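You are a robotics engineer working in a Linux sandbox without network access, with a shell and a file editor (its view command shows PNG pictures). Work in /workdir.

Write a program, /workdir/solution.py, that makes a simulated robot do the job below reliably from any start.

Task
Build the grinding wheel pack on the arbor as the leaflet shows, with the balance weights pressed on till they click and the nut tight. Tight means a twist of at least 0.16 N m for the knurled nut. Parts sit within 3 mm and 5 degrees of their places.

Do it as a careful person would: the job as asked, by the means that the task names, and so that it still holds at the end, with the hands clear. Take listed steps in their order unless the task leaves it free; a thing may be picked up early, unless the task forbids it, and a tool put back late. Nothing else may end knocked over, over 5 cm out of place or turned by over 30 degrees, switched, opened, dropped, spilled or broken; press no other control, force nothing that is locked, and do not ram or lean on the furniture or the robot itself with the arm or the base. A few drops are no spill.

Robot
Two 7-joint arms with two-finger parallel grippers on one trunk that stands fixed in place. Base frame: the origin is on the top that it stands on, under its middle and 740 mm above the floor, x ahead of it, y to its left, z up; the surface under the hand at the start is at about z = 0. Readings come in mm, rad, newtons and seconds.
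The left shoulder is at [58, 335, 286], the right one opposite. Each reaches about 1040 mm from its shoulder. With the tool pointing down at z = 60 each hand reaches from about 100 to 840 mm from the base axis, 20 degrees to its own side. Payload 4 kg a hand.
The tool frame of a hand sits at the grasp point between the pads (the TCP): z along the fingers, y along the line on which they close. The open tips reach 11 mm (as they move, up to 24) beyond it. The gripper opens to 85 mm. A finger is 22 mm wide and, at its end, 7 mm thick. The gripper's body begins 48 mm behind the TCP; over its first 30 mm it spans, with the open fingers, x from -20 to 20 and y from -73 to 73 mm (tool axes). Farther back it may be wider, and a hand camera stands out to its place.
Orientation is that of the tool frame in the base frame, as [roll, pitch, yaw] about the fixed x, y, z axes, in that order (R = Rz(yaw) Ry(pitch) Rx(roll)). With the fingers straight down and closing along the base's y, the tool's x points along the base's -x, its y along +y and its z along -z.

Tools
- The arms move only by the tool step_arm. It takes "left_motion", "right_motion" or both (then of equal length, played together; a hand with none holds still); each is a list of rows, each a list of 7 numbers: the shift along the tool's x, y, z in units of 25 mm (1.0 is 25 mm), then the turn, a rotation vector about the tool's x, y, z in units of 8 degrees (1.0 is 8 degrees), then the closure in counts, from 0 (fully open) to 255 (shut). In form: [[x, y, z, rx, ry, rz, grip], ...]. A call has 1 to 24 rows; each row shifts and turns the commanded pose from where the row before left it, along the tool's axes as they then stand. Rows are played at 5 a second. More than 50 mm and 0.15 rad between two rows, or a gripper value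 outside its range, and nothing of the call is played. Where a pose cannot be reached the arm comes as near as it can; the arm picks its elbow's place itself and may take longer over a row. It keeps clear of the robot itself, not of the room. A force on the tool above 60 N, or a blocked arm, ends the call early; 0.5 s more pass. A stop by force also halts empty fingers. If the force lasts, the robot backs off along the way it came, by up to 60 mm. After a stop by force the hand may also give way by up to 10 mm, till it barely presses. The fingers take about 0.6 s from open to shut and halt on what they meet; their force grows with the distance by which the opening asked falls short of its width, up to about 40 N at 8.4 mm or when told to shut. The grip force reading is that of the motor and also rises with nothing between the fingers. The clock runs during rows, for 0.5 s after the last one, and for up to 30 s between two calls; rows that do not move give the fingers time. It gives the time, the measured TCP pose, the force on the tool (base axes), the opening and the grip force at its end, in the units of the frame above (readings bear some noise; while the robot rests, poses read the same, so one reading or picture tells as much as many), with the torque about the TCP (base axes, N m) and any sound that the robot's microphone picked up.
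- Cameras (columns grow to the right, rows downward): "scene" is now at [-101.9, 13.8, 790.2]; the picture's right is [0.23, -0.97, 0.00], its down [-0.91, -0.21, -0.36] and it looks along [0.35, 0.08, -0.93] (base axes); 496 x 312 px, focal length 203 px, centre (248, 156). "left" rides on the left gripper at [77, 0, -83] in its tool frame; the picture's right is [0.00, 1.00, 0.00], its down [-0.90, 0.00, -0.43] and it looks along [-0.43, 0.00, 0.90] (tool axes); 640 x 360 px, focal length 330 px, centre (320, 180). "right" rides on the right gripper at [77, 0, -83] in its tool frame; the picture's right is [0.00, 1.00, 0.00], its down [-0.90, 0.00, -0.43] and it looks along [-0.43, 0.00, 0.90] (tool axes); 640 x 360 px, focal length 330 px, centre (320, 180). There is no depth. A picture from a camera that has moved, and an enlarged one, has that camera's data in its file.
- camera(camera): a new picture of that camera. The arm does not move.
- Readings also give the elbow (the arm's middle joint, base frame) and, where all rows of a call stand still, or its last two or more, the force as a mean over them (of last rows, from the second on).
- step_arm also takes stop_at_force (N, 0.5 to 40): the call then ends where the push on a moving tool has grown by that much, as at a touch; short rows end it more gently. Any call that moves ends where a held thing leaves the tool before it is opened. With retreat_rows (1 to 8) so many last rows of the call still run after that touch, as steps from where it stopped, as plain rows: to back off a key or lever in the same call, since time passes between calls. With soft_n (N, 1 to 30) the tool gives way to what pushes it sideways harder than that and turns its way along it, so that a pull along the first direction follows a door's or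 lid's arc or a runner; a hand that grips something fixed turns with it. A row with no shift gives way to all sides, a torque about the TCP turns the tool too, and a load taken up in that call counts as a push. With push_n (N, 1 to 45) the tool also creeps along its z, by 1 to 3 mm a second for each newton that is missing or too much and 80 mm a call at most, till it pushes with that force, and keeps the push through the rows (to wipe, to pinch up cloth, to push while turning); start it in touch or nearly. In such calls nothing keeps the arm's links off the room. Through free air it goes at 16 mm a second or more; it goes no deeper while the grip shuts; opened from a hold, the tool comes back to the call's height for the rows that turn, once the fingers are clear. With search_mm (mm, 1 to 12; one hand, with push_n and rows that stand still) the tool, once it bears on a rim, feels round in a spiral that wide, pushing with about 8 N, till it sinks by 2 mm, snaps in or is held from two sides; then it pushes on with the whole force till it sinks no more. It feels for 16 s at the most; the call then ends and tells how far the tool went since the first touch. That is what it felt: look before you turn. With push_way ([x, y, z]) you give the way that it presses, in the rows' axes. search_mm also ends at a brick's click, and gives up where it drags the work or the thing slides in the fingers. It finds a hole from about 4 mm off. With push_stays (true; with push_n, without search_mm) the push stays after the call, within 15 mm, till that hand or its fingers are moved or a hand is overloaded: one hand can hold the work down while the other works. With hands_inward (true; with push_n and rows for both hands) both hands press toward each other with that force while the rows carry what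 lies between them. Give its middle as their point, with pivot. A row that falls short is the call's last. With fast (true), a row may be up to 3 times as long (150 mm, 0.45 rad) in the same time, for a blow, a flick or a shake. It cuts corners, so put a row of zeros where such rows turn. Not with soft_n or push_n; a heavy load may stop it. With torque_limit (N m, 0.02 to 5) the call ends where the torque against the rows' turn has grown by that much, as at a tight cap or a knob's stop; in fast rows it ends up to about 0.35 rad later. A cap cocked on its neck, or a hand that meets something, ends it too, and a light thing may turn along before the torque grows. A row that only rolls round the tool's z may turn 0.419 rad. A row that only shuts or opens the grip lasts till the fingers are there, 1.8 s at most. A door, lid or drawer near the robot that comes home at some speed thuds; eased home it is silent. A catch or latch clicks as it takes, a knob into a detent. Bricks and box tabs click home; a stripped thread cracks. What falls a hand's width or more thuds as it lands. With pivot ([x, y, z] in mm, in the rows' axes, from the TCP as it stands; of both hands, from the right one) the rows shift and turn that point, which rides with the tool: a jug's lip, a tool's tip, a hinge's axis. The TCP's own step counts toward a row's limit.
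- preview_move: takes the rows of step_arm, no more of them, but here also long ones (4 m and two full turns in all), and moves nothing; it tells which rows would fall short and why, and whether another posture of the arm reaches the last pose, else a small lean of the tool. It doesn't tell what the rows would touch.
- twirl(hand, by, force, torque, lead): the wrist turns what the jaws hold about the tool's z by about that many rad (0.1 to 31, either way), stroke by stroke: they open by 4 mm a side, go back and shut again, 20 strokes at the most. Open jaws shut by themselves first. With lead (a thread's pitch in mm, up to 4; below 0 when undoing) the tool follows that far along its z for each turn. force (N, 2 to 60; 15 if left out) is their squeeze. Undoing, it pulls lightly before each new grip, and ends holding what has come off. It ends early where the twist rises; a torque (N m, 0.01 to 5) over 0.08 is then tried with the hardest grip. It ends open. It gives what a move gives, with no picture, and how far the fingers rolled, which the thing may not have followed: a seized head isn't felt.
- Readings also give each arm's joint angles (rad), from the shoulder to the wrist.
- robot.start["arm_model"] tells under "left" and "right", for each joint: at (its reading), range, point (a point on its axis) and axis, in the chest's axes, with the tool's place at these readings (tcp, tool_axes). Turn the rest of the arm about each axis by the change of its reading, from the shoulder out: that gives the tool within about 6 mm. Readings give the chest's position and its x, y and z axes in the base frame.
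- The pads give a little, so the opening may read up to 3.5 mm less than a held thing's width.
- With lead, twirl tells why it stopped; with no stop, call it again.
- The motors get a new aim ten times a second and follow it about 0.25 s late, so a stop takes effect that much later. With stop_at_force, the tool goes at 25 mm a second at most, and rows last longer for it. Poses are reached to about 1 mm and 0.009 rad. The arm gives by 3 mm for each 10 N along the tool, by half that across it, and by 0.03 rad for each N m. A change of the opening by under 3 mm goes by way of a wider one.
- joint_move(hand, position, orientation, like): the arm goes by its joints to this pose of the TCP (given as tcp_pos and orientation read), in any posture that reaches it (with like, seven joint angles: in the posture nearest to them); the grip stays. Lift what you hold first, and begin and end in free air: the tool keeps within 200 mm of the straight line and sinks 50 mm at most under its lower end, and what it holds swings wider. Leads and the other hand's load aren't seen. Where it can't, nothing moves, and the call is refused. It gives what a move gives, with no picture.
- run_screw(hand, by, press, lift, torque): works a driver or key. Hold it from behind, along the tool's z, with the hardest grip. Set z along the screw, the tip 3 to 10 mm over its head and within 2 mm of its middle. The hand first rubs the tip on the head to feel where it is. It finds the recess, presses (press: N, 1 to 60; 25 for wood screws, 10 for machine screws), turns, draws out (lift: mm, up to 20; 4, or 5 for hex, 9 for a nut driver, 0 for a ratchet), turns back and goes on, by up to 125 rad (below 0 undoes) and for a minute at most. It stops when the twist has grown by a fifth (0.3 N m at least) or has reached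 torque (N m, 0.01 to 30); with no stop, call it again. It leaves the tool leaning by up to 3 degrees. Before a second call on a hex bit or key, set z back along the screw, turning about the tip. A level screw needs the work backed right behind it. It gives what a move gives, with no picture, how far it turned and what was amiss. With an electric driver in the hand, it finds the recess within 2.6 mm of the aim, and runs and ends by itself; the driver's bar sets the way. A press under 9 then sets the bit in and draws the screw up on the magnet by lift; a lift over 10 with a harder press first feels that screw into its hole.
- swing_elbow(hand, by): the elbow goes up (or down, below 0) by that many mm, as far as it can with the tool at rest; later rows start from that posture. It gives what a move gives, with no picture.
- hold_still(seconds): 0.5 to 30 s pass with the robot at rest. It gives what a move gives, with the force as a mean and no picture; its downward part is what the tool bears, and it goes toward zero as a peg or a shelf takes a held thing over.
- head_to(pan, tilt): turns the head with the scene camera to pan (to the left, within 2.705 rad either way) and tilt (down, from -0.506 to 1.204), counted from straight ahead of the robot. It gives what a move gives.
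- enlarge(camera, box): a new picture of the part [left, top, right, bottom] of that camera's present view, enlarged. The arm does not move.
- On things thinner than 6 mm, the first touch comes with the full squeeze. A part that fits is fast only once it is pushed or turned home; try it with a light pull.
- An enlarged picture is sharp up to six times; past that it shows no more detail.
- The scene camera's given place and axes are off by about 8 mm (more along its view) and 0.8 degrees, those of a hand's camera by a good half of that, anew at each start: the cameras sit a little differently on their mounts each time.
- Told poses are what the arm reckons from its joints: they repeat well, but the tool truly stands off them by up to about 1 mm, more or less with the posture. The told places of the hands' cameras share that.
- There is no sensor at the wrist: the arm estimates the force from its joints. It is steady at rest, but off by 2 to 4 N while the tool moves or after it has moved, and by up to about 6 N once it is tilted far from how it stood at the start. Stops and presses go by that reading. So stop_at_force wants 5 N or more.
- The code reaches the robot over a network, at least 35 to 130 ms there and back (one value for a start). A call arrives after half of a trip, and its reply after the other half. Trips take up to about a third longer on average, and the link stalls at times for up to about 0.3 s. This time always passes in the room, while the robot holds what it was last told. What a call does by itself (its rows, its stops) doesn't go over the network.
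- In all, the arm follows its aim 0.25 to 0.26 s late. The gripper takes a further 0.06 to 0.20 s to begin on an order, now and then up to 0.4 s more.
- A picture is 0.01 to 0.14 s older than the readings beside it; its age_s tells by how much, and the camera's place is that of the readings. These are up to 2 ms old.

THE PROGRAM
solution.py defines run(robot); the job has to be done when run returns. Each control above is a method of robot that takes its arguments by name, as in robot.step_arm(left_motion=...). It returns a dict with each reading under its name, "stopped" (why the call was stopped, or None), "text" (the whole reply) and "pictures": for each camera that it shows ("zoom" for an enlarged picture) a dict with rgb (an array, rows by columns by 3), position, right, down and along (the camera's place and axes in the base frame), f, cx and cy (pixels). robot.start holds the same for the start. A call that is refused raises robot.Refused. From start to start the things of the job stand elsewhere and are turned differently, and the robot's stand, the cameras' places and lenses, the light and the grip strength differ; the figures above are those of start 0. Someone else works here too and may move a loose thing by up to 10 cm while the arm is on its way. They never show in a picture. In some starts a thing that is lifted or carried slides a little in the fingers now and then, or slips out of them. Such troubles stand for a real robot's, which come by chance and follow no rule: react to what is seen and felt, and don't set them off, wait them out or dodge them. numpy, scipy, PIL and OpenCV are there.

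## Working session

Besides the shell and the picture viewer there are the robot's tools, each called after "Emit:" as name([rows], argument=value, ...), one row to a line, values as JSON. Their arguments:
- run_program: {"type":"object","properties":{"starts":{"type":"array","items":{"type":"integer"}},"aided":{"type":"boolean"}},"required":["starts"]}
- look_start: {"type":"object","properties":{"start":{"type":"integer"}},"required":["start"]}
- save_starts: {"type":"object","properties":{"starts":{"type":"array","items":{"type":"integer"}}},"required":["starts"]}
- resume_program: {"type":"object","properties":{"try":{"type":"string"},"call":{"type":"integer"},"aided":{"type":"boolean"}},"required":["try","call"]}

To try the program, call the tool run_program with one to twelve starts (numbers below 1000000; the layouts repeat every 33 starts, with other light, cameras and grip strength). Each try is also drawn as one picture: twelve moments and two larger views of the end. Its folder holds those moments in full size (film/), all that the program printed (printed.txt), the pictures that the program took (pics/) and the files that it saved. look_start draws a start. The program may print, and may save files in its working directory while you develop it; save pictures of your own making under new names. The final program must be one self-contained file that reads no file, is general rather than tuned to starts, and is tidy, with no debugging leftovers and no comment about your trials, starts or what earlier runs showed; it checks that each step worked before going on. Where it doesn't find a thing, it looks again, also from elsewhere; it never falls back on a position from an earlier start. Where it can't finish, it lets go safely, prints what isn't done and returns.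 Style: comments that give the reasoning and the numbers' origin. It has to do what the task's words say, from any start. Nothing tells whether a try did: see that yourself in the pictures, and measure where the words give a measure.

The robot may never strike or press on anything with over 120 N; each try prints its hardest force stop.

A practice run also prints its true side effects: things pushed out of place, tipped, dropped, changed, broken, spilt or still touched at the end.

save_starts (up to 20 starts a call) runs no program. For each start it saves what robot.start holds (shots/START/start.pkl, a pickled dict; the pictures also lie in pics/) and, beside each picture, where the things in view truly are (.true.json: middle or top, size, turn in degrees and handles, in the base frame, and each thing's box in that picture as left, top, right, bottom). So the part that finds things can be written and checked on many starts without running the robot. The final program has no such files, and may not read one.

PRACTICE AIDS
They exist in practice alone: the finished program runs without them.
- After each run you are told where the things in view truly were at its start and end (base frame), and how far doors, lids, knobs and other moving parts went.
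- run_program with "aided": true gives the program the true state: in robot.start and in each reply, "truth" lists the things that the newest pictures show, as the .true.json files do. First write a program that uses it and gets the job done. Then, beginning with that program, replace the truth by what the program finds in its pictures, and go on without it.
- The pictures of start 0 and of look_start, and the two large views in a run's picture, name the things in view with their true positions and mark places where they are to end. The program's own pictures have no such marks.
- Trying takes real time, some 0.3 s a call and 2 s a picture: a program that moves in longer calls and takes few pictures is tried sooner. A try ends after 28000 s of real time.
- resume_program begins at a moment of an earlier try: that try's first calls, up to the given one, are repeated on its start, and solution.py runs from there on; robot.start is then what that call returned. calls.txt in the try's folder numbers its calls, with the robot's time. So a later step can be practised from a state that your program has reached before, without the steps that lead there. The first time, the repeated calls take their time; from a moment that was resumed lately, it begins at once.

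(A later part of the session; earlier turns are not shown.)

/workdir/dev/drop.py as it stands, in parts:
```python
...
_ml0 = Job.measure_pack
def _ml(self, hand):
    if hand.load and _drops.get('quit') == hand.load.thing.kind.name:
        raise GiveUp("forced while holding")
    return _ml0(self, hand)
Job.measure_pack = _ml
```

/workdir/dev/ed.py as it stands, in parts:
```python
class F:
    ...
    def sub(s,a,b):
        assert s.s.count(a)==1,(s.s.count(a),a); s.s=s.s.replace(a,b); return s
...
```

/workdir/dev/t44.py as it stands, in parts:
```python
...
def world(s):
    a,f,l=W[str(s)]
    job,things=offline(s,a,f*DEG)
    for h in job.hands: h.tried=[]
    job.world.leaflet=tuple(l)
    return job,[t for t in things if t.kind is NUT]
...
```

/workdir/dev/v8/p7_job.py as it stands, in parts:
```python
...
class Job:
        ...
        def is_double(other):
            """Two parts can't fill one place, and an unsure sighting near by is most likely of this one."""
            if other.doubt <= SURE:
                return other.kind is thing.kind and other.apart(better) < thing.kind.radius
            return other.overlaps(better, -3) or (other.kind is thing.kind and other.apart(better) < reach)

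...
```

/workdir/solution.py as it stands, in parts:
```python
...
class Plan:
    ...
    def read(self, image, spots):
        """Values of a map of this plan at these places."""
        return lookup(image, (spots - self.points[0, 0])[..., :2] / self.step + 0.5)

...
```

```bash
cd /workdir; cat dev/p7_job.py
```

```text
# ---------------------------------------------------------------------------------------
# The job
# ---------------------------------------------------------------------------------------

PITCH = 1.75    # of an M12 thread
TIGHT = 0.16    # N m, from the task
PATIENCE = 2400.0   # s; four times what the job takes when nothing goes wrong


@dataclass
class Seat:
    """Where a part belongs: its foot from the arbor's foot, and where its way down begins."""
    kind: Kind
    offset: np.ndarray
    entry: float


@dataclass
class Choice:
    """A way to pick up a part; ready tells that the hand already stands before it."""
    cost: float
    hand: Hand
    load: Load
    heading: float
    joints: np.ndarray
    ready: bool


class Job:
    def __init__(self, robot):
        self.link = Link(robot)
        self.hands = left, right = [Hand(self.link, side) for side in SIDES]
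        left.other, right.other = right, left
        self.world = World()
        self.table = {}                 # the table's colour in each camera
        self.head_error = np.zeros(3)   # what the head camera's places have to be shifted by
        self.ghosts = []                # sightings that a close look did not bear out
        self.lost = {}                  # for each kind, where one was last missed

    # -- Moving about -------------------------------------------------------------------

    def travel(self, hand, joints):
        self.park(hand.other)
        hand.travel(Room(self.world, hand), joints)

    def park(self, hand):
        if not hand.parked:
            hand.travel(Room(self.world, hand, idle_joints=hand.other.joints), hand.home)

    # -- Looking ------------------------------------------------------------------------

    def is_real(self, thing, eye):
        """False for a drawing on the leaflet and for a sighting that has twice proved false."""
        doubts = sum(ghost.kind is thing.kind and ghost.overlaps(thing, 0) for ghost in self.ghosts)
        return doubts < 2 and self.world.leaflet_distance(np.linspace(thing.middle, eye, 150)).min() > 0

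    def note(self, things, eye, doubt):
        """Enters what a camera at eye has found; a surer sighting replaces a less sure one."""
        world, known = self.world, list(self.world.loose)
        for thing in things:
            sight = np.linspace(thing.at + thing.top * UP, eye, 150)
            from_axis = np.linalg.norm((sight - world.arbor)[:, :2], axis=1)
            # What shows on the plate, or in line with the pack, is a piece of those.
            on_pack = from_axis[0] < PLATE[0] / 2 or (
                world.built and from_axis[sight[:, 2] < world.stack_top + 20].min() < 25)
            # Seen from the side, a part's foot may pass for its top, and one steel part for another.
            off = doubt + thing.top * np.linalg.norm((thing.at - eye)[:2]) / eye[2]
            twins = [other for other in known
                     if other.kind is thing.kind and other.apart(thing) < other.doubt + off + 4]
            mistaken = world.missing(thing.kind) <= 0 and any(
                other.overlaps(thing, -3) for other in known if other not in twins)
            thing.doubt = min(off, UNSURE)
            surer = all(other.doubt > thing.doubt for other in twins)
            if surer and not (on_pack or mistaken) and self.is_real(thing, eye):
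                world.loose = [other for other in world.loose if other not in twins] + [thing]

    def close_look(self, hand, guess, reach, least):
        """The part of the guess's kind that rests within reach of it, however it lies, or None."""
        supports = []
        for reach in (reach, 4.0):      # the second picture is enlarged round what the first has found
            view = hand.view_of(guess, reach)
            guess, found = find_pose(view, guess, reach)
            supports.append(found.support)
            if found.support < least - 0.1 or not has_colour(view, guess, self.table[hand.side]):
                return None
        return guess if max(supports) > least and guess.floor > -1 else None

    def seek_fallen(self, hand, plan, kind):
        """Looks closely at each place of the plan where a part may have come down."""
        world, table, (eye, axes) = self.world, self.table[hand.side], hand.camera_pose
        centre = plan.view.slide(eye + axes[:, 2], 0.0)
        # A patch may be a glint of the part only, or all of it with its shadow.
        size = 4 * kind.radius * max(kind.radius, kind.height / 2)
        patches = [(place * (1, 1, 0), kind.radius + 4) for area, place in odd_patches(plan, table, world.hulls())
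                   if 0.15 * size < area < 3 * size]
        # On the pack, the plate or another part it makes no patch of its own.
        perches = [(world.arbor + world.stack_top * UP, 27)]
        perches += [(world.arbor + about(2, world.front) @ screw * (0.8, 0.8, 1), 27) for screw in SCREWS]
        perches += [(other.middle * (1, 1, 0) + other.top * UP, other.reach)
                    for other in world.loose if other.kind.radius > kind.radius]
        known = [world.arbor + offset + kind.height / 2 * UP for piece, offset in world.pack() if piece is kind]
        perches = [perch for perch in perches if np.linalg.norm((perch[0] - centre)[:2]) < 170]
        # The less there is to vouch for a place, the better the fit has to be.
        for group, least in ((patches, kind.support + 0.1), (perches, kind.support + 0.2)):
            for spot, reach in sorted(group, key=lambda entry: np.linalg.norm(entry[0] - centre))[:8]:
                guess = Thing(kind, spot, doubt=3.0)
                if world.missing(kind) <= 0 or not self.is_real(guess, eye):
                    continue
                thing = self.close_look(hand, guess, reach, least)
                others = known + [other.middle for other in world.loose if other.kind is kind]
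                if thing and self.is_real(thing, eye) and all(
                        rod_distance(other, eye, 2 * thing.middle - eye) > 9 for other in others):
                    world.loose.append(thing)

    def scan(self, hand=None, wanted=None):
        """Maps the table in enlarged tiles, from a hand's camera or the head's."""
        world, camera = self.world, hand.side if hand else "scene"
        pose = hand.camera_pose if hand else ()
        wide = View.of(self.link.picture(camera), *pose)
        if camera not in self.table:
            self.table[camera] = table_colour(wide)
        table, middle, half = self.table[camera], (520, 0), (560, 720)      # all that the hands reach
        rough = Plan([wide], middle, half, 0.0, 20.0)
        n = 3 if hand else 5        # either way about one pixel to the millimetre
        size = wide.size / n
        boxes = np.unique(wide.project(rough.points[is_table(rough.log, table) & rough.seen]) // size, axis=0)
        tiles = [View.of(self.link.enlarged(camera, wide, box * size - 2, (box + 1) * size + 2), *pose)
                 for box in boxes]
        plan = Plan(tiles or [wide], middle, half, 10.0, 1.0)
        if world.arbor is None:
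            world.arbor, world.front = find_plate(plan, table) or (None, 0.0)
        if world.arbor is not None and world.leaflet is None:
            world.leaflet = find_leaflet(wide, table, world.arbor)
        if world.leaflet is not None:
            # The plate's lettered side is the one that faces away from the leaflet.
            world.front += np.pi * (np.cos(world.front - world.leaflet[2]) > 0)
            parts = find_parts(plan, table)
            for thing in parts if hand is None else ():
                thing.at += self.head_error
            self.note(parts, wide.eye, 6.0 if hand else UNSURE)
            if hand and wanted:
                self.seek_fallen(hand, plan, wanted)

    def survey(self):
        """Parks the arms out of the view, then finds arbor, leaflet and parts."""
        world = self.world
        for hand in self.hands:
            if not hand.parked:
                hand.move(hand.tcp + 75 * UP)   # well over the leaflet, or as high as the arm reaches
                hand.follow([hand.home])
        for hand in self.hands:
            picture = self.link.picture(hand.side)
            if hand.mount.support < 0.8:        # the fingers may stand out better against this ground
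                hand.mount = better_fit(hand.mount, fit_mount(picture, hand.gap))
            self.table[hand.side] = table_colour(View.of(picture, *hand.camera_pose))
        for pan, hand in ((0.0, None), (0.0, self.hands[0]), (0.0, self.hands[1]), (0.5, None), (-0.5, None)):
            if world.leaflet is None:
                self.link("head_to", pan=pan, tilt=1.02)    # from the trunk to beyond the hands' reach
                self.scan(hand)
        if world.leaflet is None:
            world.arbor = None      # what passed for the plate may have been something else
            raise Trouble("the arbor and its leaflet were not found")
        # The hand cameras are measured in, the head's is not: the arbor ties its map to theirs.
        fits = [hand.measure(world.pack(), world.arbor, np.eye(3), [20, 20, 1, 0.003, 0.003, 0.03], 40)
                for hand in self.hands]
        fits = [found for found in fits if found.support > 0.5]
        if fits:
            self.head_error = (np.mean([found.at for found in fits], 0) - world.arbor) * (1, 1, 0)
            world.arbor, world.doubt = world.arbor + self.head_error, 6.0
            world.front += np.mean([np.arctan2(found.axes[1, 0], found.axes[0, 0]) for found in fits])
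            world.leaflet = tuple(world.leaflet + self.head_error)
            for thing in world.loose:
                thing.at += self.head_error

    def hover(self, spot, turned=0.0):
        """Takes a hand's camera over a spot; gives that hand, or None if neither gets there.

        From 380 mm it sees 200 mm to each side, twice as far as a part may have been moved.
        """
        best = (np.inf, None, None)
        for hand, tilt in product(self.hands, (25 * DEG, 50 * DEG)):
            axes = tool_axes(HEADINGS, tilt)
            tcp = spot - axes @ (CAMERA_EYE + 380 * CAMERA_AXES[:, 2])
            options = rate(Room(self.world, hand), hand, HEADINGS, np.stack([tcp, tcp]), axes, 85.0)
            options.cost += tilt + 2 * hand.parked + 3 * np.cos(HEADINGS - turned)
            best = min(best, (options.cost.min(), hand, options.best()[1]), key=lambda entry: entry[0])
        if best[1]:
            self.travel(best[1], best[2])
        return best[1]

    def look_at(self, spot, wanted, turned=0.0):
        if hand := self.hover(spot, turned):
            self.scan(hand, wanted)

    def find(self, kind):
        """The known loose parts of a kind; if there is none, looks from ever more places."""
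        def from_parked(hand):
            for arm in self.hands:
                self.park(arm)
            self.scan(hand, kind)

        arbor, quarters = self.world.arbor, np.arange(4) * 90 * DEG
        # Where it was missed, the whole table, round the arbor, then the near and far edges of the reach.
        looks = [partial(self.look_at, self.lost[kind], kind, turned)
                 for turned in quarters[::2] if kind in self.lost]
        looks += [partial(from_parked, hand) for hand in (*self.hands, None)]
        looks += [partial(self.look_at, arbor + 120 * level(heading), kind, heading) for heading in quarters]
        looks += [partial(self.look_at, np.array([x, y, 0.0]), kind)
                  for x, y in product((150, 750), (-480, -160, 160, 480))]
        # A sighting that was dismissed may have been real after all, so the first looks are repeated.
        for look in [lambda: None, *looks, self.ghosts.clear, *looks[:5]]:
            look()
            if self.link.state["time_s"] > PATIENCE:
                raise GiveUp(f"the search for the {kind.name} takes too long")
            things = [thing for thing in self.world.loose if thing.kind is kind]
            if things:      # one that is on the pack, or half turned over, comes first
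                return [thing for thing in things if thing.marked or thing.floor > COLLAR_Z - 5] or things
        raise GiveUp(f"no {kind.name} is to be seen")

    def inspect(self, hand, thing):
        """Looks at a part and its neighbours from near by; gives the part as now known, or None."""
        world, table, wide = self.world, self.table[hand.side], hand.view()
        world.loose.remove(thing)
        self.note(find_parts(Plan([wide], thing.middle, 150, 10.0, 1.0), table), wide.eye, 3.0)
        # The end of a lying part passes for the top of one that stands up to its height away.
        reach = max(thing.doubt, thing.kind.height) + 4
        better = self.close_look(hand, replace(thing, doubt=SURE), reach, thing.kind.support)
        if better is None:
            self.ghosts.append(thing)
            self.lost[thing.kind] = thing.middle * (1, 1, 0)
            return None

        def is_double(other):
            """Two parts can't fill one place, and an unsure sighting near by is most likely of this one."""
            if other.doubt <= SURE:
                return other.kind is thing.kind and other.apart(better) < thing.kind.radius
            return other.overlaps(better, -3) or (other.kind is thing.kind and other.apart(better) < reach)

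        world.loose = [other for other in world.loose if abs(other.floor - better.floor) > 5 or not is_double(other)]
        world.loose.append(better)
        return better

    def review(self, things):
        """No grasp seems free, but the map may be wrong: makes sure of one of the parts or a neighbour."""
        near = [other for other in things + self.world.loose        # the hand spans 120 mm from the TCP
                if any(other.apart(thing) < 120 for thing in things)]
        unsure = [other for other in near if other.doubt > SURE]
        if hand := unsure and self.hover(unsure[0].middle):
            self.inspect(hand, unsure[0])
            return
        # Things may have been moved since they were seen, so the next attempt takes nothing for granted.
        for other in near:
            other.doubt = max(other.doubt, SURE + 1)
        for hand in self.hands:
            hand.refused.clear()
        raise Trouble(f"no hand can get at the {things[0].kind.name}")

    def measure_load(self, hand):
        """Measures how the part sits in the fingers now; it may have slid or turned."""
        load, kind = hand.load, hand.load.thing.kind
        # The pads fix it along the line on which they close, and let it turn about that line.
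        give = [3, 1, 2, 0.01, 0.08, 0.1 if kind.pins else STILL]
        found = Fit(hand.foot, hand.axes @ load.axes, 0.0)
        for _ in range(3):      # one that has slid far is caught up with in steps
            if found.support < 0.65:
                found = better_fit(found, hand.measure(load.thing.pieces(), found.at, found.axes, give, 7))
        if found.support < kind.support:
< truncated lines 270-383 >
...p + 40 * way)
                raise Trouble(f"the {thing.kind.name} is not between the fingers")
            thing.at, thing.axes = now.at - now.floor * (now.floor < 3) * UP, now.axes
            tcp, axes, _ = load.picks(heading)
            if np.linalg.norm((tcp - hand.tcp)[:2]) < 2.0:
                break
        hand.open_to(load.gap - 9)      # 8.4 mm short of the width gives the full grip
        if abs(hand.gap - load.gap + 1) > 2.8:      # the pads give by up to 3.5 mm
            raise Trouble(f"the fingers did not close on the {thing.kind.name}")
        hand.load = load
        load.at = (thing.at - hand.tcp) @ hand.axes
        thing.spin = thing.spin_in(hand.axes @ load.axes)
        world.loose.remove(thing)
        # Up till it is well over its neighbours or, if it was on the pack, over the thread's end.
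        hand.go(hand.tcp + (70 if thing.floor < COLLAR_Z - 5 else TIP_Z + 35 - thing.floor) * way)
        if load.rest is None:
            self.measure_load(hand)

    def let_go(self, hand, height):
        """Opens the fingers and lifts their tips to that height."""
        load, foot = hand.load, hand.foot
        hand.load = None
        hand.open_to(load.opening)
        hand.go(hand.tcp + (height - foot[2]) * UP)

    def set_down(self, hand, seat=None):
        """Lays the held part on a free place, if it may be one from where it can go on to the seat."""
        load = hand.load
        good = (rest for rest in islice(self.rests(hand), 60)
                if seat is None or any(choice.cost < 25 for choice in self.choices(settle(rest[0]), seat)))
        place, joints = next(chain(good, self.rests(hand)), (None, None))
        if place is None:
            raise GiveUp(f"there is no place to set the {load.thing.kind.name} down")
        self.travel(hand, joints)
        if abs(load.axes[1, 2]) < 0.5:      # unless the pads hold it by its ends and so hide it
            with suppress(Trouble):     # the grasp as it was made is then the best guess
                self.measure_load(hand)
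        hand.go(*load.poses(place.at + 25 * UP, place.axes))
        hand.move(hand.tcp - 35 * UP, step=2.5, stop_at_force=7)
        place.at[:2] = hand.foot[:2]
        self.world.loose.append(settle(place))
        self.let_go(hand, place.at[2] + 70)

    def fetch(self, seat):
        """Gets a part for the seat into a hand that can seat it."""
        inspected = None
        for _ in range(16):
            holder = next((hand for hand in self.hands if hand.load), None)
            if holder and holder.load.rest is None:
                return holder
            if holder:
                self.set_down(holder, seat)
                continue
            things = self.find(seat.kind)
            choice = self.choose(things, seat)
            if choice is None:
                self.review(things)
                continue
            hand, load = choice.hand, choice.load
            if choice.ready and load.thing is inspected:
                self.pick(hand, load, choice.heading)
            else:
                if abs(choice.joints - hand.joints).max() > 0.02:
                    self.travel(hand, choice.joints)
                hand.open_to(load.opening)
                inspected = self.inspect(hand, load.thing)
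        raise Trouble(f"the {seat.kind.name} could not be picked up")

    def line_up(self, hand, seat):
        """Brings the held part over its seat; gives the seat's place as this hand sees it."""
        load = hand.load
        # The leaflet's view from above has one of the flange's pins toward the plate's lettered side.
        headings = self.world.front - load.thing.spin + THIRDS if seat.kind.pins else HEADINGS
        options = self.seat_options(hand, load, seat, headings)
        load.attempts += 1
        if options.cost.min() == np.inf or load.attempts > 3:
            load.rest = 0.0
            raise Trouble(f"the {seat.kind.name} can't be seated as it is held")
        heading, joints = options.best()
        hand.tried.append(load.upright(self.world.arbor + seat.offset, heading))
        self.travel(hand, joints)
        self.measure_load(hand)
        pack = self.measure_pack(hand, by_pins=seat.kind is WEIGHT)
        over = pack.at + pack.axes @ (seat.offset * (1, 1, 0) + 120 * UP)   # where the part has to enter
        over[2] = seat.entry
        hand.go(*load.upright(over * (1, 1, 0) + (TIP_Z + 8) * UP, heading))
        for _ in range(4):
            self.measure_load(hand)
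            lean = np.linalg.norm((hand.axes @ load.axes)[:2, 2])
            # The chamfers of a weight and its pin take over twice this much; those of the discs more.
            if np.linalg.norm((hand.foot - over)[:2]) < 0.7 and lean < 1.2 * DEG:
                break
            hand.go(*load.upright(over, heading))
        return over * (1, 1, 0) + seat.offset[2] * UP, heading

    # -- The leaflet's steps ------------------------------------------------------------

    def lower(self, hand, foot, force, step=20.0):
        """Lowers the held part till it meets something; tells how far over foot that was."""
        # The arm gives 3 mm for each 10 N, so the aim has to lie that much and more below.
        hand.move(hand.tcp + (foot[2] - 2 - 0.4 * force - hand.foot[2]) * UP, step=step, stop_at_force=force)
        return hand.foot[2] - foot[2]

    def put_disc(self):
        world = self.world
        kind = STACK[len(world.built)]
        seat = Seat(kind, world.stack_top * UP, TIP_Z + 5)
        hand = self.fetch(seat)
        thing = hand.load.thing
        foot, heading = self.line_up(hand, seat)
        # A brush against the shaft can pass for the seat, so a stop too high gets a firmer try.
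        if all(self.lower(hand, foot, force) > 2.5 for force in (10, 15)):
            raise Trouble(f"the {kind.name} stopped short of its place")
        self.let_go(hand, TIP_Z + 30)
        found = hand.measure([(kind, np.zeros(3))], foot, np.eye(3), [1, 1, 3, 0.03, 0.03, STILL], 4,
                             [(ARBOR, -seat.offset)])
        # The task's 3 mm, and 1 mm for the measuring.
        if found.support < kind.support or np.linalg.norm(found.at - foot) > 4:
            self.lost[kind] = world.arbor
            raise Trouble(f"the {kind.name} does not lie in its place")
        world.built.append(kind)
        if kind is BLUE:
            world.pin_angle = heading + thing.spin

    def press_on(self, hand, foot):
        """Presses the held weight onto its pin till it clicks; the catch resists with 6 to 8 N."""
        clicks, opening = self.link.clicks, hand.load.opening
        for force in (7, 10):
            if self.link.clicks == clicks:
                self.lower(hand, foot, force, step=1.2)
        if self.link.clicks == clicks:
            with suppress(Trouble):
                self.measure_load(hand)
            if hand.foot[2] - foot[2] > PIN.height - 2.5:
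                raise Trouble("the balance weight missed its pin")
        hand.load = None
        hand.open_to(opening)
        if self.link.clicks == clicks:
            # A weak grip slides before the catch takes, so the shut fingertips press on its top.
            hand.go(hand.tcp + 20 * UP)
            hand.open_to(0)
            for force in (14, 20):
                if self.link.clicks == clicks:
                    hand.move(hand.tcp - 18 * UP, step=1.5, stop_at_force=force)
        hand.go(hand.tcp + 40 * UP)

    def true_up(self, hand, load):
        """If pressing has turned the flange from its heading, turns it back by the newest weight."""
        world = self.world
        for _ in range(3):
            hand.open_to(load.opening)
            pack = self.measure_pack(hand, by_pins=True)
            error, pin = wrap(world.pin_angle - world.front, THIRDS[1]), world.pin(world.weights - 1)
            if abs(error) < 2.5 * DEG:      # half of what the task allows
                return
            if not hand.move(pack.at + pin - hand.axes @ load.at, stop_at_force=8):
                hand.open_to(load.gap - 9)
                hand.move(hand.tcp + about(2, -error) @ pin - pin)
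                hand.open_to(load.opening)
            hand.go(hand.tcp + 40 * UP)

    def put_weight(self):
        world = self.world
        seat = Seat(WEIGHT, world.pin(world.weights), world.stack_top + PIN.height + 5)
        hand = self.fetch(seat)
        foot, _ = self.line_up(hand, seat)
        clicks, load = self.link.clicks, hand.load
        try:
            self.press_on(hand, foot)
        finally:    # one that has clicked counts, come what may: to pull at it would lift the flange
            world.weights += self.link.clicks > clicks
        if self.link.clicks == clicks:
            # Its ends look alike, but the catch takes only one: it has to be turned over.
            world.loose.append(Thing(WEIGHT, foot, SURE, marked=True).flipped())
            raise Trouble("the balance weight did not click")
        self.true_up(hand, load)

    def put_nut(self):
        """Stands the nut on the thread's tip; the fingers stay round it."""
        world = self.world
        seat = Seat(NUT, world.stack_top * UP, TIP_Z + 5)
        hand = self.fetch(seat)
        foot, _ = self.line_up(hand, seat)
        self.lower(hand, foot, 6, step=1.5)
        if hand.foot[2] > TIP_Z + 1:
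            raise Trouble("the knurled nut did not take the thread's tip")
        world.nut_z, hand.load = hand.foot[2], None

    def reach_nut(self):
        """Measures the nut on its thread and has a hand's fingers round it; gives that hand."""
        world = self.world
        grasp = Load.planned(Thing(NUT, world.arbor), 0.0)
        foot = world.arbor + world.nut_z * UP
        hand = min(self.hands, key=lambda hand: np.linalg.norm(hand.tcp - foot))
        if np.linalg.norm(hand.tcp + hand.axes @ grasp.at - foot) > 10:
            seat = Seat(NUT, world.nut_z * UP, TIP_Z + NUT.height)
            options = {hand: self.seat_options(hand, grasp, seat) for hand in self.hands}
            hand = min(self.hands, key=lambda hand: options[hand].cost.min())
            heading, joints = options[hand].best()
            self.travel(hand, joints)
            hand.open_to(grasp.opening)
            hand.go(hand.tcp + 20 * UP)
            hand.go(*grasp.upright(foot + 25 * UP, heading))
        found = hand.measure([(NUT, np.zeros(3))], foot, np.eye(3), [2, 2, 3, 0.02, 0.02, STILL], 7)
        if found.support < NUT.support:
            world.nut_z, self.lost[NUT] = None, world.arbor
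            raise Trouble("the knurled nut is not on the thread")
        world.nut_z = found.at[2]
        tcp = found.at - hand.axes @ grasp.at
        if np.linalg.norm(tcp - hand.tcp) > 2.5:
            hand.move(tcp, stop_at_force=8)
        return hand

    def tighten(self):
        world = self.world
        hand = self.reach_nut()
        for _ in range(8):      # some six turns in all, and twirl may do as few as one in a call
            turns = (world.nut_z - world.stack_top) / PITCH + 1
            met = hand.twirl(min(31.0, 2 * np.pi * turns), 0.75 * TIGHT, lead=PITCH)
            hand = self.reach_nut()
            if met and world.nut_z < world.stack_top + 3:
                break
        else:
            raise Trouble("the knurled nut does not run down")
        # The aim is half as much again as the task's twist.  A weak grip slips short of that;
        # brisk turns then add some, and twirl's own gauge tells whether it is enough.
        if not hand.twirl(0.6, 1.5 * TIGHT):
            sixth = np.tile([0, 0, 0, 0, 0, 20 / 8], (3, 1))    # of a turn, in rows of 20 degrees
            for _ in range(2):
                hand.open_to(2 * NUT.radius + SPARE_GAP)
                hand.rows(-sixth)
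                hand.open_to(0)
                hand.rows(sixth, torque_limit=3 * TIGHT)
            if not hand.twirl(0.3, TIGHT + 0.01):
                raise Trouble("the knurled nut does not come tight")
        world.tight = True
        hand.open_to(2 * NUT.radius + SPARE_GAP)
        hand.go(hand.tcp + 60 * UP)

    def back_off(self):
        """After trouble: empty fingers open a little, and any low hand rises straight up."""
        for hand in self.hands if self.world.leaflet else ():
            if hand.load is None and hand.gap < 60 and not hand.parked:
                hand.open_to(hand.gap + SPARE_GAP)
            near_arbor = np.linalg.norm((hand.tcp - self.world.arbor)[:2]) < 90
            rise = (TIP_Z + 65 if near_arbor else 100) - hand.tcp[2]    # a held nut then clears what is below
            if rise > 0:
                hand.move(hand.tcp + rise * UP, step=10.0)

    def steps_left(self):
        """The leaflet's steps that are still to do, as (what, method)."""
        world = self.world
        return ([("find the arbor and the parts", self.survey)] * (world.leaflet is None)
                + [(f"put on the {kind.name}", self.put_disc) for kind in STACK[len(world.built):]]
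                + [("press on a balance weight", self.put_weight)] * (3 - world.weights)
                + [("put on the knurled nut", self.put_nut)] * (world.nut_z is None)
                + [("tighten the knurled nut", self.tighten)] * (not world.tight))

    def build(self):
        troubles, trouble = Counter(), None
        while steps := self.steps_left():
            what, step = steps[0]
            try:
                if trouble:
                    self.back_off()
                else:
                    print(f"Next: {what}.")
                if isinstance(trouble, Slipped):    # it may now lie in the way, so it is looked for at once
                    self.lost[trouble.kind] = trouble.spot
                    self.look_at(trouble.spot, trouble.kind)
                step()
                trouble = None
                for hand in self.hands:
                    hand.tried.clear()
            except (Trouble, ValueError) as caught:     # numpy's way to say that a picture shows nothing to fit
                trouble = caught
                print(f"Trouble: {trouble}.")
                troubles[len(steps)] += 1
                if troubles[len(steps)] > 9:
                    raise GiveUp(trouble) from None

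    def withdraw(self):
        """Lays down what is still held and takes the hands clear, as far as that can be done."""
        for hand in self.hands * 2:     # one arm may be in the other's way at first
            with suppress(Trouble, GiveUp, ValueError):
                self.back_off()
                if hand.load:
                    self.set_down(hand)
                self.park(hand)


def run(robot):
    job = Job(robot)
    try:
        job.build()
    except GiveUp as reason:
        print(f"Giving up: {reason}.")
    if job.world.leaflet is not None:
        job.withdraw()
    left = [what for what, _ in job.steps_left()]
    print(f"Not done: {'; '.join(left)}." if left else "Done: the pack is built and its nut is tight.")
```

```bash
cd /workdir/dev
python3 - <<'E'
import re
p='drop.py'; s=open(p).read()
s=s.replace("def _ml(self, hand):","def _ml(self, hand, *a, **k):").replace("return _ml0(self, hand)","return _ml0(self, hand, *a, **k)")
open(p,'w').write(s)
E
cd /workdir; dev/mk.sh p7_job.py nodebug; awk 'length>115 {print FILENAME": "FNR": "length}' solution.py; sed -n 268,386p dev/p7_job.py
```

```text
solution.py: 1555: 117
                found = better_fit(found, hand.measure(load.thing.pieces(), found.at, found.axes, give, 7))
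        if found.support < kind.support:
            raise Trouble(f"the {kind.name} does not sit in the fingers as it should")
        # The line of sight is measured well, the distance along it only by the part's size, to
        # some 18 mm / radius.  So the old distance stands unless the part has visibly shifted.
        sight, shift = unit(hand.foot - hand.camera_pose[0]), found.at - hand.foot
        if np.linalg.norm(np.cross(shift, sight)) < 1.2 and abs(shift @ sight) < 18 / kind.radius:
            found.at -= sight * (shift @ sight)
        load.at, load.axes = (found.at - hand.tcp) @ hand.axes, hand.axes.T @ found.axes

    def measure_pack(self, hand, by_pins):
        """The pack's pose as this hand sees it past its load, which shares the errors of its own place."""
        world = self.world
        give = [world.doubt + 2, world.doubt + 2, 1, 0.003, 0.003, 0.03]    # it stands square on the table
        pieces = world.pack()
        screens = [(hand.load.thing.kind, hand.foot - world.arbor)] if hand.load else []
        found = hand.measure(pieces, world.arbor, np.eye(3), give, world.doubt + 4, screens, past_fingers=True)
        if found.support < 0.3:     # a wrong fit finds less; with the pale cream wheel on top, half is usual
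            raise Trouble("the pack does not look as it should")
        world.arbor, world.doubt = found.at * (1, 1, 0), 0.0
        if by_pins:
            # The balance flange turns freely on the shaft, and one fit reaches only some 2 degrees round.
            foot = found.at + (found.axes[:, 2] - UP) * world.stack_top
            pins = hand.measure(pieces[-3:], foot, np.eye(3), [0.5, 0.5, 0.5, STILL, STILL, 0.1], 1,
                                pieces[:-3] + screens, past_fingers=True, spins=np.arange(-15, 16, 3) * DEG)
            if pins.support > 0.6:      # with all of them 3 degrees off, a fit finds about that much
                world.pin_angle += heading_of(pins.axes[:, 0])
                return pins
        return found

    # -- Choosing hand and grasp --------------------------------------------------------

    def way_up(self, thing, axes):
        """The way to and from a part, per mm of height: straight up, but along the fingers near the pack."""
        from_axis = np.linalg.norm((thing.middle - self.world.arbor)[:2])
        under = thing.floor < COLLAR_Z - 5 and from_axis < 50 + thing.reach
        return axes[..., 2] / np.minimum(axes[..., 2:, 2], -0.5) if under else UP

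    def table_options(self, hand, load, place, headings, tcp, axes):
        """Picking up or setting down: from a view of the place, to 25 mm over it, then down."""
        over = tcp + 25 * self.way_up(place, axes)
        return rate(Room(self.world, hand, place.floor, but=load.thing), hand, headings,
                    np.stack([over - 60 * axes[..., 2], over, tcp]), axes, load.opening)

    def seat_options(self, hand, load, seat, headings=HEADINGS):
        """Seating: from a view of the seat past the part, over the seat, then down."""
        foot = self.world.arbor + seat.offset
        aside = foot * (1, 1, 0) + (TIP_Z + 14) * UP - (load.gap / 2 + 26) * level(headings)
        feet = np.stack(np.broadcast_arrays(aside, foot * (1, 1, 0) + seat.entry * UP, foot))
        return rate(Room(self.world, hand, foot[2], but=load.thing), hand, headings,
                    *load.upright(feet, headings), load.opening)

    def choices(self, thing, seat, grasps=onward_grasps):
        """The best way for each hand and grasp to pick up a part and, if it is to, to seat it."""
        for hand, (load, extra) in product(self.hands, grasps(thing)):
            tcp, axes, raised = load.picks(HEADINGS)
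            slant = abs(axes[:, 2, 1])      # the fingers have to close within 12 degrees of level
            fits = (raised < 5) & (slant < 0.21) & (axes[:, 2, 2] < -0.45)
            if not fits.any():
                continue
            picks = self.table_options(hand, load, thing, HEADINGS, tcp, axes)
            cost = np.where(fits, picks.cost + raised + 20 * slant + extra, np.inf)
            if load.rest is None and cost.min() < np.inf:
                seating = self.seat_options(hand, load, seat).cost
                if thing.kind.pins:
                    # Its pins have to end at set headings, so pick and seating go in pairs.
                    shift = round((self.world.front - thing.spin) / HEADINGS[1])
                    cost += np.tile(np.roll(seating, -shift).reshape(3, -1).min(0), 3)
                else:
                    cost += seating.min()
            # A hand that is already there, to within 13 degrees and 45 mm, had best go on.
            ready = ((axes * hand.axes).sum((1, 2)) > 2.95) & (
                np.linalg.norm(tcp + 25 * self.way_up(thing, axes) - 60 * axes[..., 2] - hand.tcp, axis=1) < 45)
            cost += 1.0 * (hand.parked and not hand.other.parked) - 5.0 * ready
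            if cost.min() < np.inf:
                i = cost.argmin()
                yield Choice(cost[i], hand, load, HEADINGS[i], picks.joints[i], ready[i])

    def choose(self, things, seat):
        for grasps in (onward_grasps, shifting_grasps):
            choices = [choice for thing in things for choice in self.choices(thing, seat, grasps)]
            if choices:
                return min(choices, key=lambda choice: choice.cost)
        return None

    def rests(self, hand):
        """(part, posture) for free places round the arbor where this hand can set its load down."""
        load, thing = hand.load, hand.load.thing
        # Far enough from the pack for the hand, and with room for a finger and more all round.
        spots = np.vstack([self.world.arbor + radius * level(HEADINGS) for radius in (130, 170)])
        spots = spots[Room(self.world, hand).distance(spots) > thing.kind.radius + 45]
        for spot in sorted(spots, key=lambda spot: np.linalg.norm(spot - hand.tcp)):
            places = [thing.laid(spot, load.rest or 0.0, heading) for heading in HEADINGS]
            poses = load.poses(np.array([p.at for p in places]), np.array([p.axes for p in places]))
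            options = self.table_options(hand, load, places[0], HEADINGS, *poses)
            yield from ((places[i], options.joints[i]) for i in options.cost.argsort()[:6] if options.cost[i] < 15)

    # -- Handling -----------------------------------------------------------------------

    def pick(self, hand, load, heading):
        """From the view of the part to holding it well up."""
        world, thing = self.world, load.thing
        tcp, axes, _ = load.picks(heading)
        way, tilt = self.way_up(thing, axes), 0.03 if thing.lean else 0.002
        hand.tried.append((tcp, axes))
        hand.go(tcp + (thing.top - thing.floor + 14) * way, axes)
        for _ in range(3):
            blocked = hand.move(tcp, axes, stop_at_force=8) and hand.tcp[2] > tcp[2] + 2
            # A last look, as the part may be moved while the hand is on its way.
            view = hand.view_of(thing, 6)
            now, found = fit_thing(view, thing, [6, 6, thing.kind.radius / 30, tilt, tilt, 0.05], 6)
            if found.support < 0.65:    # in a flat view it tells that the hand's height may be a good 1 mm off
                now, found = max((now, found), fit_thing(view, thing, [6, 6, 1.5, tilt, tilt, 0.05], 6),
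                                 key=lambda entry: entry[1].support)
            if found.support < thing.kind.support or blocked:
                hand.move(hand.tcp + 40 * way)
                raise Trouble(f"the {thing.kind.name} is not between the fingers")
            thing.at, thing.axes = now.at - now.floor * (now.floor < 3) * UP, now.axes
            tcp, axes, _ = load.picks(heading)
```

```bash
cd /workdir/dev
PYTHONPATH=. python3 - <<'E'
from ed import F
with F('p7_job.py') as f:
    f.sub("""        world.loose = [other for other in world.loose if abs(other.floor - better.floor) > 5 or not is_double(other)]
""","""        world.loose = [other for other in world.loose
                       if abs(other.floor - better.floor) > 5 or not is_double(other)]
""")
E
cd /workdir; dev/mk.sh p7_job.py nodebug; awk 'length>115 {print FILENAME": "FNR": "length}' solution.py; cp solution.py dev/final_candidate_1.py
dev/mkdrop.sh "{'balance weight':2,'knurled nut':1}" 0.7 0.25; tail -3 solution.py
```

```text
        raise GiveUp("forced while holding")
    return _ml0(self, hand, *a, **k)
Job.measure_pack = _ml
```

Emit:
run_program(starts=[222,224,225,226,227,228,229,230])

```text
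start 222: the program ran to its end; ended at 994 s after 620 calls; force stops 0; side effects: none; picture: runs/045_start222/film.png
truly, at the start (base frame, mm): back flange middle [508.0, 71.0, 5.0], turned 103.0 degrees; abrasive wheel middle [607.0, 93.0, 7.0], turned -171.0 degrees; spacer ring middle [409.0, -127.0, 5.0], turned 31.0 degrees; abrasive wheel middle [322.0, -111.0, 7.0], turned 1.0 degrees; spacer ring middle [885.0, -78.0, 5.0], turned -57.0 degrees; abrasive wheel middle [375.0, -7.0, 7.0], turned -6.0 degrees; balance flange middle [578.0, -206.0, 9.0], turned 52.0 degrees; balance weight middle [666.0, -158.0, 7.0], turned 82.0 degrees; balance weight middle [863.0, 32.0, 7.0], turned 9.0 degrees; balance weight middle [718.0, 76.0, 7.0], turned 137.0 degrees; knurled nut middle [471.0, -39.0, 15.0], turned 32.0 degrees; leaflet middle [486.0, 280.0, 133.0], turned -8.0 degrees
truly, at the end (base frame, mm): abrasive wheel middle [580.0, -20.0, 58.0], turned 173.0 degrees; abrasive wheel middle [580.0, -20.0, 80.0], turned -90.0 degrees; abrasive wheel middle [580.0, -20.0, 102.0], turned 20.0 degrees; balance flange middle [580.0, -20.0, 117.0], turned 119.0 degrees; balance weight middle [600.0, -8.0, 125.0], turned -142.0 degrees; balance weight middle [560.0, -8.0, 125.0], turned -8.0 degrees; balance weight middle [580.0, -42.0, 125.0], turned 76.0 degrees; knurled nut middle [580.0, -20.0, 134.0], turned 27.0 degrees
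Trouble: the green wheel is not between the fingers.
Trouble: the spacer ring slipped out of the fingers.
Trouble: the spacer ring slipped out of the fingers.
Trouble: the cream wheel stopped short of its place.
! dropped balance weight at [ 655. -130.  105.] share 0.03
Trouble: the balance weight slipped out of the fingers.
! dropped balance weight at [544. -90. 110.] share 0.25
Trouble: the balance weight slipped out of the fingers.
Trouble: the balance weight did not click.
! dropped knurled nut at [485. -13. 126.] share 0.15
Trouble: the knurled nut slipped out of the fingers.
Done: the pack is built and its nut is tight.

start 224: the program ran to its end; ended at 851 s after 554 calls; force stops 0; side effects: none; picture: runs/045_start224/film.png
truly, at the start (base frame, mm): back flange middle [644.0, -77.0, 5.0], turned -173.0 degrees; abrasive wheel middle [341.0, 78.0, 7.0], turned 51.0 degrees; spacer ring middle [484.0, -122.0, 5.0], turned -85.0 degrees; abrasive wheel middle [130.0, -181.0, 7.0], turned -48.0 degrees; spacer ring middle [568.0, -124.0, 5.0], turned -119.0 degrees; abrasive wheel middle [257.0, -95.0, 7.0], turned -75.0 degrees; balance flange middle [641.0, 101.0, 9.0], turned 58.0 degrees; balance weight middle [527.0, 67.0, 7.0], turned -4.0 degrees; balance weight middle [353.0, -12.0, 7.0], turned 145.0 degrees; balance weight middle [725.0, -48.0, 7.0], turned -164.0 degrees; knurled nut middle [411.0, -140.0, 15.0], turned -123.0 degrees; leaflet middle [503.0, 275.0, 133.0], turned -4.0 degrees
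truly, at the end (base frame, mm): abrasive wheel middle [480.0, -20.0, 58.0], turned 22.0 degrees; abrasive wheel middle [480.0, -20.0, 80.0], turned -152.0 degrees; abrasive wheel middle [480.0, -20.0, 102.0], turned -118.0 degrees; balance flange middle [480.0, -20.0, 117.0], turned 2.0 degrees; balance weight middle [481.0, -42.0, 125.0], turned -50.0 degrees; balance weight middle [460.0, -9.0, 125.0], turned 99.0 degrees; balance weight middle [499.0, -7.0, 125.0], turned -22.0 degrees; knurled nut middle [480.0, -20.0, 134.0], turned 97.0 degrees
! dropped balance weight at [689. -47.  98.] share 0.06
Trouble: the balance weight slipped out of the fingers.
! dropped balance weight at [649. -60. 102.] share 0.04
Trouble: the balance weight slipped out of the fingers.
Trouble: the balance weight did not click.
! dropped knurled nut at [ 430. -116.  130.] share 0.12
Trouble: the knurled nut slipped out of the fingers.
Done: the pack is built and its nut is tight.

start 225: the program ran to its end; ended at 893 s after 581 calls; force stops 0; side effects: none; picture: runs/045_start225/film.png
truly, at the start (base frame, mm): back flange middle [735.0, -84.0, 5.0], turned -68.0 degrees; abrasive wheel middle [460.0, -161.0, 7.0], turned -180.0 degrees; spacer ring middle [376.0, -64.0, 5.0], turned 49.0 degrees; abrasive wheel middle [413.0, 103.0, 7.0], turned -70.0 degrees; spacer ring middle [660.0, 126.0, 5.0], turned -169.0 degrees; abrasive wheel middle [199.0, 5.0, 7.0], turned -34.0 degrees; balance flange middle [693.0, -205.0, 9.0], turned 166.0 degrees; balance weight middle [618.0, -17.0, 7.0], turned 155.0 degrees; balance weight middle [317.0, 33.0, 7.0], turned -163.0 degrees; balance weight middle [259.0, -65.0, 7.0], turned -177.0 degrees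; knurled nut middle [273.0, 86.0, 15.0], turned -123.0 degrees; leaflet middle [435.0, 290.0, 133.0], turned -1.0 degrees
truly, at the end (base frame, mm): abrasive wheel middle [480.0, -20.0, 58.0], turned -179.0 degrees; abrasive wheel middle [480.0, -20.0, 80.0], turned -128.0 degrees; abrasive wheel middle [480.0, -19.0, 102.0], turned 103.0 degrees; balance flange middle [480.0, -20.0, 117.0], turned 122.0 degrees; balance weight middle [480.0, -43.0, 125.0], turned -112.0 degrees; balance weight middle [460.0, -9.0, 125.0], turned -161.0 degrees; balance weight middle [499.0, -8.0, 125.0], turned 94.0 degrees; knurled nut middle [480.0, -20.0, 134.0], turned -97.0 degrees
! dropped balance weight at [ 655. -101.  146.] share 0.17
Trouble: the balance weight slipped out of the fingers.
Trouble: the balance weight is not between the fingers.
! dropped balance weight at [637. -65.  95.] share 0.04
Trouble: the balance weight slipped out of the fingers.
Trouble: the balance weight did not click.
! dropped knurled nut at [334.  44. 139.] share 0.21
Trouble: the knurled nut slipped out of the fingers.
Done: the pack is built and its nut is tight.

start 226: the program ran to its end; ended at 1499 s after 1197 calls; force stops 0; side effects: none; picture: runs/045_start226/film.png
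truly, at the start (base frame, mm): back flange middle [513.0, -252.0, 5.0], turned -151.0 degrees; abrasive wheel middle [464.0, 32.0, 7.0], turned -3.0 degrees; spacer ring middle [327.0, -173.0, 5.0], turned 18.0 degrees; abrasive wheel middle [224.0, -12.0, 7.0], turned 155.0 degrees; spacer ring middle [929.0, -26.0, 5.0], turned 31.0 degrees; abrasive wheel middle [539.0, -123.0, 7.0], turned -114.0 degrees; balance flange middle [659.0, -110.0, 9.0], turned 22.0 degrees; balance weight middle [637.0, 104.0, 7.0], turned -99.0 degrees; balance weight middle [675.0, 101.0, 7.0], turned 84.0 degrees; balance weight middle [734.0, -32.0, 7.0], turned 148.0 degrees; knurled nut middle [444.0, -65.0, 15.0], turned 46.0 degrees; leaflet middle [464.0, 263.0, 133.0], turned -5.0 degrees
truly, at the end (base frame, mm): back flange middle [580.0, -20.0, 47.0], turned -123.0 degrees; abrasive wheel middle [580.0, -20.0, 58.0], turned 27.0 degrees; spacer ring middle [580.0, -20.0, 69.0], turned 35.0 degrees; abrasive wheel middle [580.0, -19.0, 80.0], turned -112.0 degrees; spacer ring middle [580.0, -19.0, 91.0], turned 62.0 degrees; abrasive wheel middle [580.0, -20.0, 102.0], turned -137.0 degrees; balance flange middle [580.0, -20.0, 117.0], turned 0.0 degrees; balance weight middle [599.0, -8.0, 125.0], turned -69.0 degrees; balance weight middle [560.0, -8.0, 125.0], turned 113.0 degrees; balance weight middle [580.0, -42.0, 125.0], turned -113.0 degrees; knurled nut middle [373.0, -120.0, 15.0], turned 118.0 degrees
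Trouble: the spacer ring is not between the fingers.
! dropped balance weight at [733. -18. 123.] share 0.21
Trouble: the balance weight slipped out of the fingers.
! dropped balance weight at [632. -70. 114.] share 0.22
Trouble: the balance weight slipped out of the fingers.
Trouble: the balance weight slipped out of the fingers.
Trouble: the fingers did not close on the balance weight.
Trouble: the balance weight did not click.
Trouble: the balance weight did not click.
Trouble: the knurled nut slipped out of the fingers.
Trouble: the knurled nut slipped out of the fingers.
! dropped knurled nut at [ 470. -109.  117.] share 0.14
Trouble: the knurled nut slipped out of the fingers.
Trouble: no hand can get at the knurled nut.
Trouble: no hand can get at the knurled nut.
Trouble: no hand can get at the knurled nut.
Trouble: no hand can get at the knurled nut.
Trouble: no hand can get at the knurled nut.
Trouble: no hand can get at the knurled nut.
Trouble: no hand can get at the knurled nut.
Giving up: no hand can get at the knurled nut.
Not done: put on the knurled nut; tighten the knurled nut.

start 227: the program ran to its end; ended at 361 s after 326 calls; force stops 0; side effects: none; picture: runs/045_start227/film.png
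truly, at the start (base frame, mm): back flange middle [396.0, -233.0, 5.0], turned 123.0 degrees; abrasive wheel middle [734.0, -44.0, 7.0], turned -138.0 degrees; spacer ring middle [330.0, 108.0, 5.0], turned -7.0 degrees; abrasive wheel middle [422.0, 97.0, 7.0], turned -65.0 degrees; spacer ring middle [715.0, -224.0, 5.0], turned 71.0 degrees; abrasive wheel middle [279.0, -31.0, 7.0], turned 74.0 degrees; balance flange middle [773.0, 184.0, 9.0], turned -51.0 degrees; balance weight middle [555.0, -193.0, 7.0], turned -137.0 degrees; balance weight middle [646.0, 39.0, 7.0], turned 90.0 degrees; balance weight middle [551.0, 74.0, 7.0], turned 46.0 degrees; knurled nut middle [437.0, -108.0, 15.0], turned 6.0 degrees; leaflet middle [447.0, 276.0, 133.0], turned 2.0 degrees
truly, at the end (base frame, mm): abrasive wheel middle [480.0, -20.0, 58.0], turned 146.0 degrees; abrasive wheel middle [480.0, -20.0, 80.0], turned -110.0 degrees; abrasive wheel middle [480.0, -20.0, 102.0], turned 179.0 degrees; balance flange middle [480.0, -20.0, 117.0], turned -121.0 degrees; balance weight middle [483.0, -74.0, 6.0], turned -147.0 degrees; balance weight middle [543.0, -27.0, 7.0], turned 162.0 degrees; balance weight middle [500.0, -9.0, 125.0], turned 166.0 degrees; knurled nut middle [437.0, -108.0, 15.0], turned 6.0 degrees
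! dropped balance weight at [611.  23. 120.] share 0.17
Trouble: the balance weight slipped out of the fingers.
! dropped balance weight at [ 523. -178.  118.] share 0.15
Trouble: the balance weight slipped out of the fingers.
Trouble: no hand can get at the balance weight.
Trouble: no hand can get at the balance weight.
Trouble: no hand can get at the balance weight.
Trouble: no hand can get at the balance weight.
Trouble: no hand can get at the balance weight.
Trouble: no hand can get at the balance weight.
Trouble: no hand can get at the balance weight.
Trouble: no hand can get at the balance weight.
Trouble: no hand can get at the balance weight.
Trouble: no hand can get at the balance weight.
Giving up: no hand can get at the balance weight.
Not done: press on a balance weight; press on a balance weight; put on the knurled nut; tighten the knurled nu

start 228: the program ran to its end; ended at 1117 s after 732 calls; force stops 0; side effects: none; picture: runs/045_start228/film.png
truly, at the start (base frame, mm): back flange middle [486.0, 66.0, 5.0], turned 50.0 degrees; abrasive wheel middle [743.0, 38.0, 7.0], turned -76.0 degrees; spacer ring middle [397.0, -69.0, 5.0], turned 47.0 degrees; abrasive wheel middle [312.0, 114.0, 7.0], turned -19.0 degrees; spacer ring middle [520.0, -195.0, 5.0], turned 36.0 degrees; abrasive wheel middle [171.0, -12.0, 7.0], turned 108.0 degrees; balance flange middle [739.0, -196.0, 9.0], turned 46.0 degrees; balance weight middle [603.0, 78.0, 7.0], turned 124.0 degrees; balance weight middle [655.0, -128.0, 7.0], turned 72.0 degrees; balance weight middle [662.0, -8.0, 7.0], turned 164.0 degrees; knurled nut middle [434.0, -161.0, 15.0], turned -123.0 degrees; leaflet middle [605.0, 218.0, 133.0], turned -2.0 degrees
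truly, at the end (base frame, mm): back flange middle [580.0, -20.0, 47.0], turned 50.0 degrees; abrasive wheel middle [580.0, -20.0, 58.0], turned -64.0 degrees; spacer ring middle [580.0, -20.0, 91.0], turned 114.0 degrees; abrasive wheel middle [580.0, -19.0, 80.0], turned -2.0 degrees; spacer ring middle [580.0, -20.0, 69.0], turned -8.0 degrees; abrasive wheel middle [580.0, -20.0, 102.0], turned -36.0 degrees; balance flange middle [580.0, -20.0, 117.0], turned 1.0 degrees; balance weight middle [599.0, -8.0, 125.0], turned 175.0 degrees; balance weight middle [560.0, -9.0, 125.0], turned 27.0 degrees; balance weight middle [580.0, -43.0, 125.0], turned -43.0 degrees; knurled nut middle [580.0, -20.0, 134.0], turned 55.0 degrees
! dropped balance weight at [ 652. -142.  109.] share 0.16
Trouble: the balance weight slipped out of the fingers.
! dropped balance weight at [667.  -5. 104.] share 0.05
Trouble: the balance weight slipped out of the fingers.
Trouble: the balance weight slipped out of the fingers.
Trouble: the balance weight slipped out of the fingers.
Trouble: the balance weight slipped out of the fingers.
Trouble: the balance weight did not click.
! dropped knurled nut at [ 484. -138.  120.] share 0.16
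Trouble: the knurled nut slipped out of the fingers.
Trouble: the knurled nut slipped out of the fingers.
Done: the pack is built and its nut is tight.

start 229: the program ran to its end; ended at 748 s after 471 calls; force stops 0; side effects: none; picture: runs/045_start229/film.png
truly, at the start (base frame, mm): back flange middle [250.0, 94.0, 5.0], turned -116.0 degrees; abrasive wheel middle [652.0, 81.0, 7.0], turned 5.0 degrees; spacer ring middle [418.0, 57.0, 5.0], turned 31.0 degrees; abrasive wheel middle [273.0, -37.0, 7.0], turned -18.0 degrees; spacer ring middle [627.0, -1.0, 5.0], turned 23.0 degrees; abrasive wheel middle [105.0, 56.0, 7.0], turned -108.0 degrees; balance flange middle [641.0, -216.0, 9.0], turned 97.0 degrees; balance weight middle [749.0, -98.0, 7.0], turned 36.0 degrees; balance weight middle [459.0, 119.0, 7.0], turned -62.0 degrees; balance weight middle [565.0, -108.0, 7.0], turned -146.0 degrees; knurled nut middle [451.0, -154.0, 15.0], turned 159.0 degrees; leaflet middle [446.0, 297.0, 133.0], turned 10.0 degrees
truly, at the end (base frame, mm): back flange middle [480.0, -20.0, 47.0], turned -175.0 degrees; abrasive wheel middle [480.0, -20.0, 58.0], turned -25.0 degrees; spacer ring middle [480.0, -20.0, 91.0], turned 0.0 degrees; abrasive wheel middle [480.0, -20.0, 80.0], turned 16.0 degrees; spacer ring middle [480.0, -20.0, 69.0], turned 7.0 degrees; abrasive wheel middle [480.0, -20.0, 102.0], turned 56.0 degrees; balance flange middle [480.0, -20.0, 117.0], turned 119.0 degrees; balance weight middle [500.0, -9.0, 125.0], turned 108.0 degrees; balance weight middle [460.0, -8.0, 125.0], turned -108.0 degrees; balance weight middle [479.0, -43.0, 125.0], turned -101.0 degrees; knurled nut middle [480.0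, -20.0, 134.0], turned -134.0 degrees
Trouble: the pink wheel is not between the fingers.
! dropped balance weight at [726. -91. 123.] share 0.19
Trouble: the balance weight slipped out of the fingers.
! dropped balance weight at [634. -84.  79.] share 0.01
Trouble: the balance weight slipped out of the fingers.
! dropped knurled nut at [ 439. -120.  113.] share 0.03
Trouble: the knurled nut slipped out of the fingers.
Done: the pack is built and its nut is tight.

start 230: the program ran to its end; ended at 897 s after 629 calls; force stops 0; side effects: none; picture: runs/045_start230/film.png
truly, at the start (base frame, mm): back flange middle [351.0, -83.0, 5.0], turned -46.0 degrees; abrasive wheel middle [348.0, -364.0, 7.0], turned 178.0 degrees; spacer ring middle [405.0, -204.0, 5.0], turned 56.0 degrees; abrasive wheel middle [376.0, -2.0, 7.0], turned -95.0 degrees; spacer ring middle [247.0, -334.0, 5.0], turned 123.0 degrees; abrasive wheel middle [94.0, -81.0, 7.0], turned -173.0 degrees; balance flange middle [296.0, -460.0, 9.0], turned -90.0 degrees; balance weight middle [326.0, -552.0, 7.0], turned -117.0 degrees; knurled nut middle [352.0, 149.0, 15.0], turned 17.0 degrees; leaflet middle [567.0, -146.0, 133.0], turned -88.0 degrees
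truly, at the end (base frame, mm): abrasive wheel middle [280.0, -230.0, 58.0], turned -152.0 degrees; abrasive wheel middle [280.0, -230.0, 80.0], turned 173.0 degrees; abrasive wheel middle [280.0, -230.0, 102.0], turned -41.0 degrees; balance flange middle [280.0, -230.0, 117.0], turned -92.0 degrees; balance weight middle [257.0, -230.0, 125.0], turned 152.0 degrees; balance weight middle [292.0, -211.0, 125.0], turned -23.0 degrees; balance weight middle [291.0, -250.0, 125.0], turned 37.0 degrees; knurled nut middle [280.0, -230.0, 134.0], turned -39.0 degrees
Trouble: the back flange slipped out of the fingers.
Trouble: the back flange is not between the fingers.
Trouble: the back flange stopped short of its place.
Trouble: the spacer ring stopped short of its place.
Trouble: the pink wheel slipped out of the fingers.
Trouble: the pink wheel stopped short of its place.
! dropped balance weight at [ 116. -191.  109.] share 0.13
Trouble: the balance weight slipped out of the fingers.
! dropped balance weight at [ 125. -180.  108.] share 0.12
Trouble: the balance weight slipped out of the fingers.
Trouble: the balance weight missed its pin.
Trouble: the balance weight did not click.
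! dropped knurled nut at [376.  74. 137.] share 0.20
Trouble: the knurled nut slipped out of the fingers.
Done: the pack is built and its nut is tight.
```

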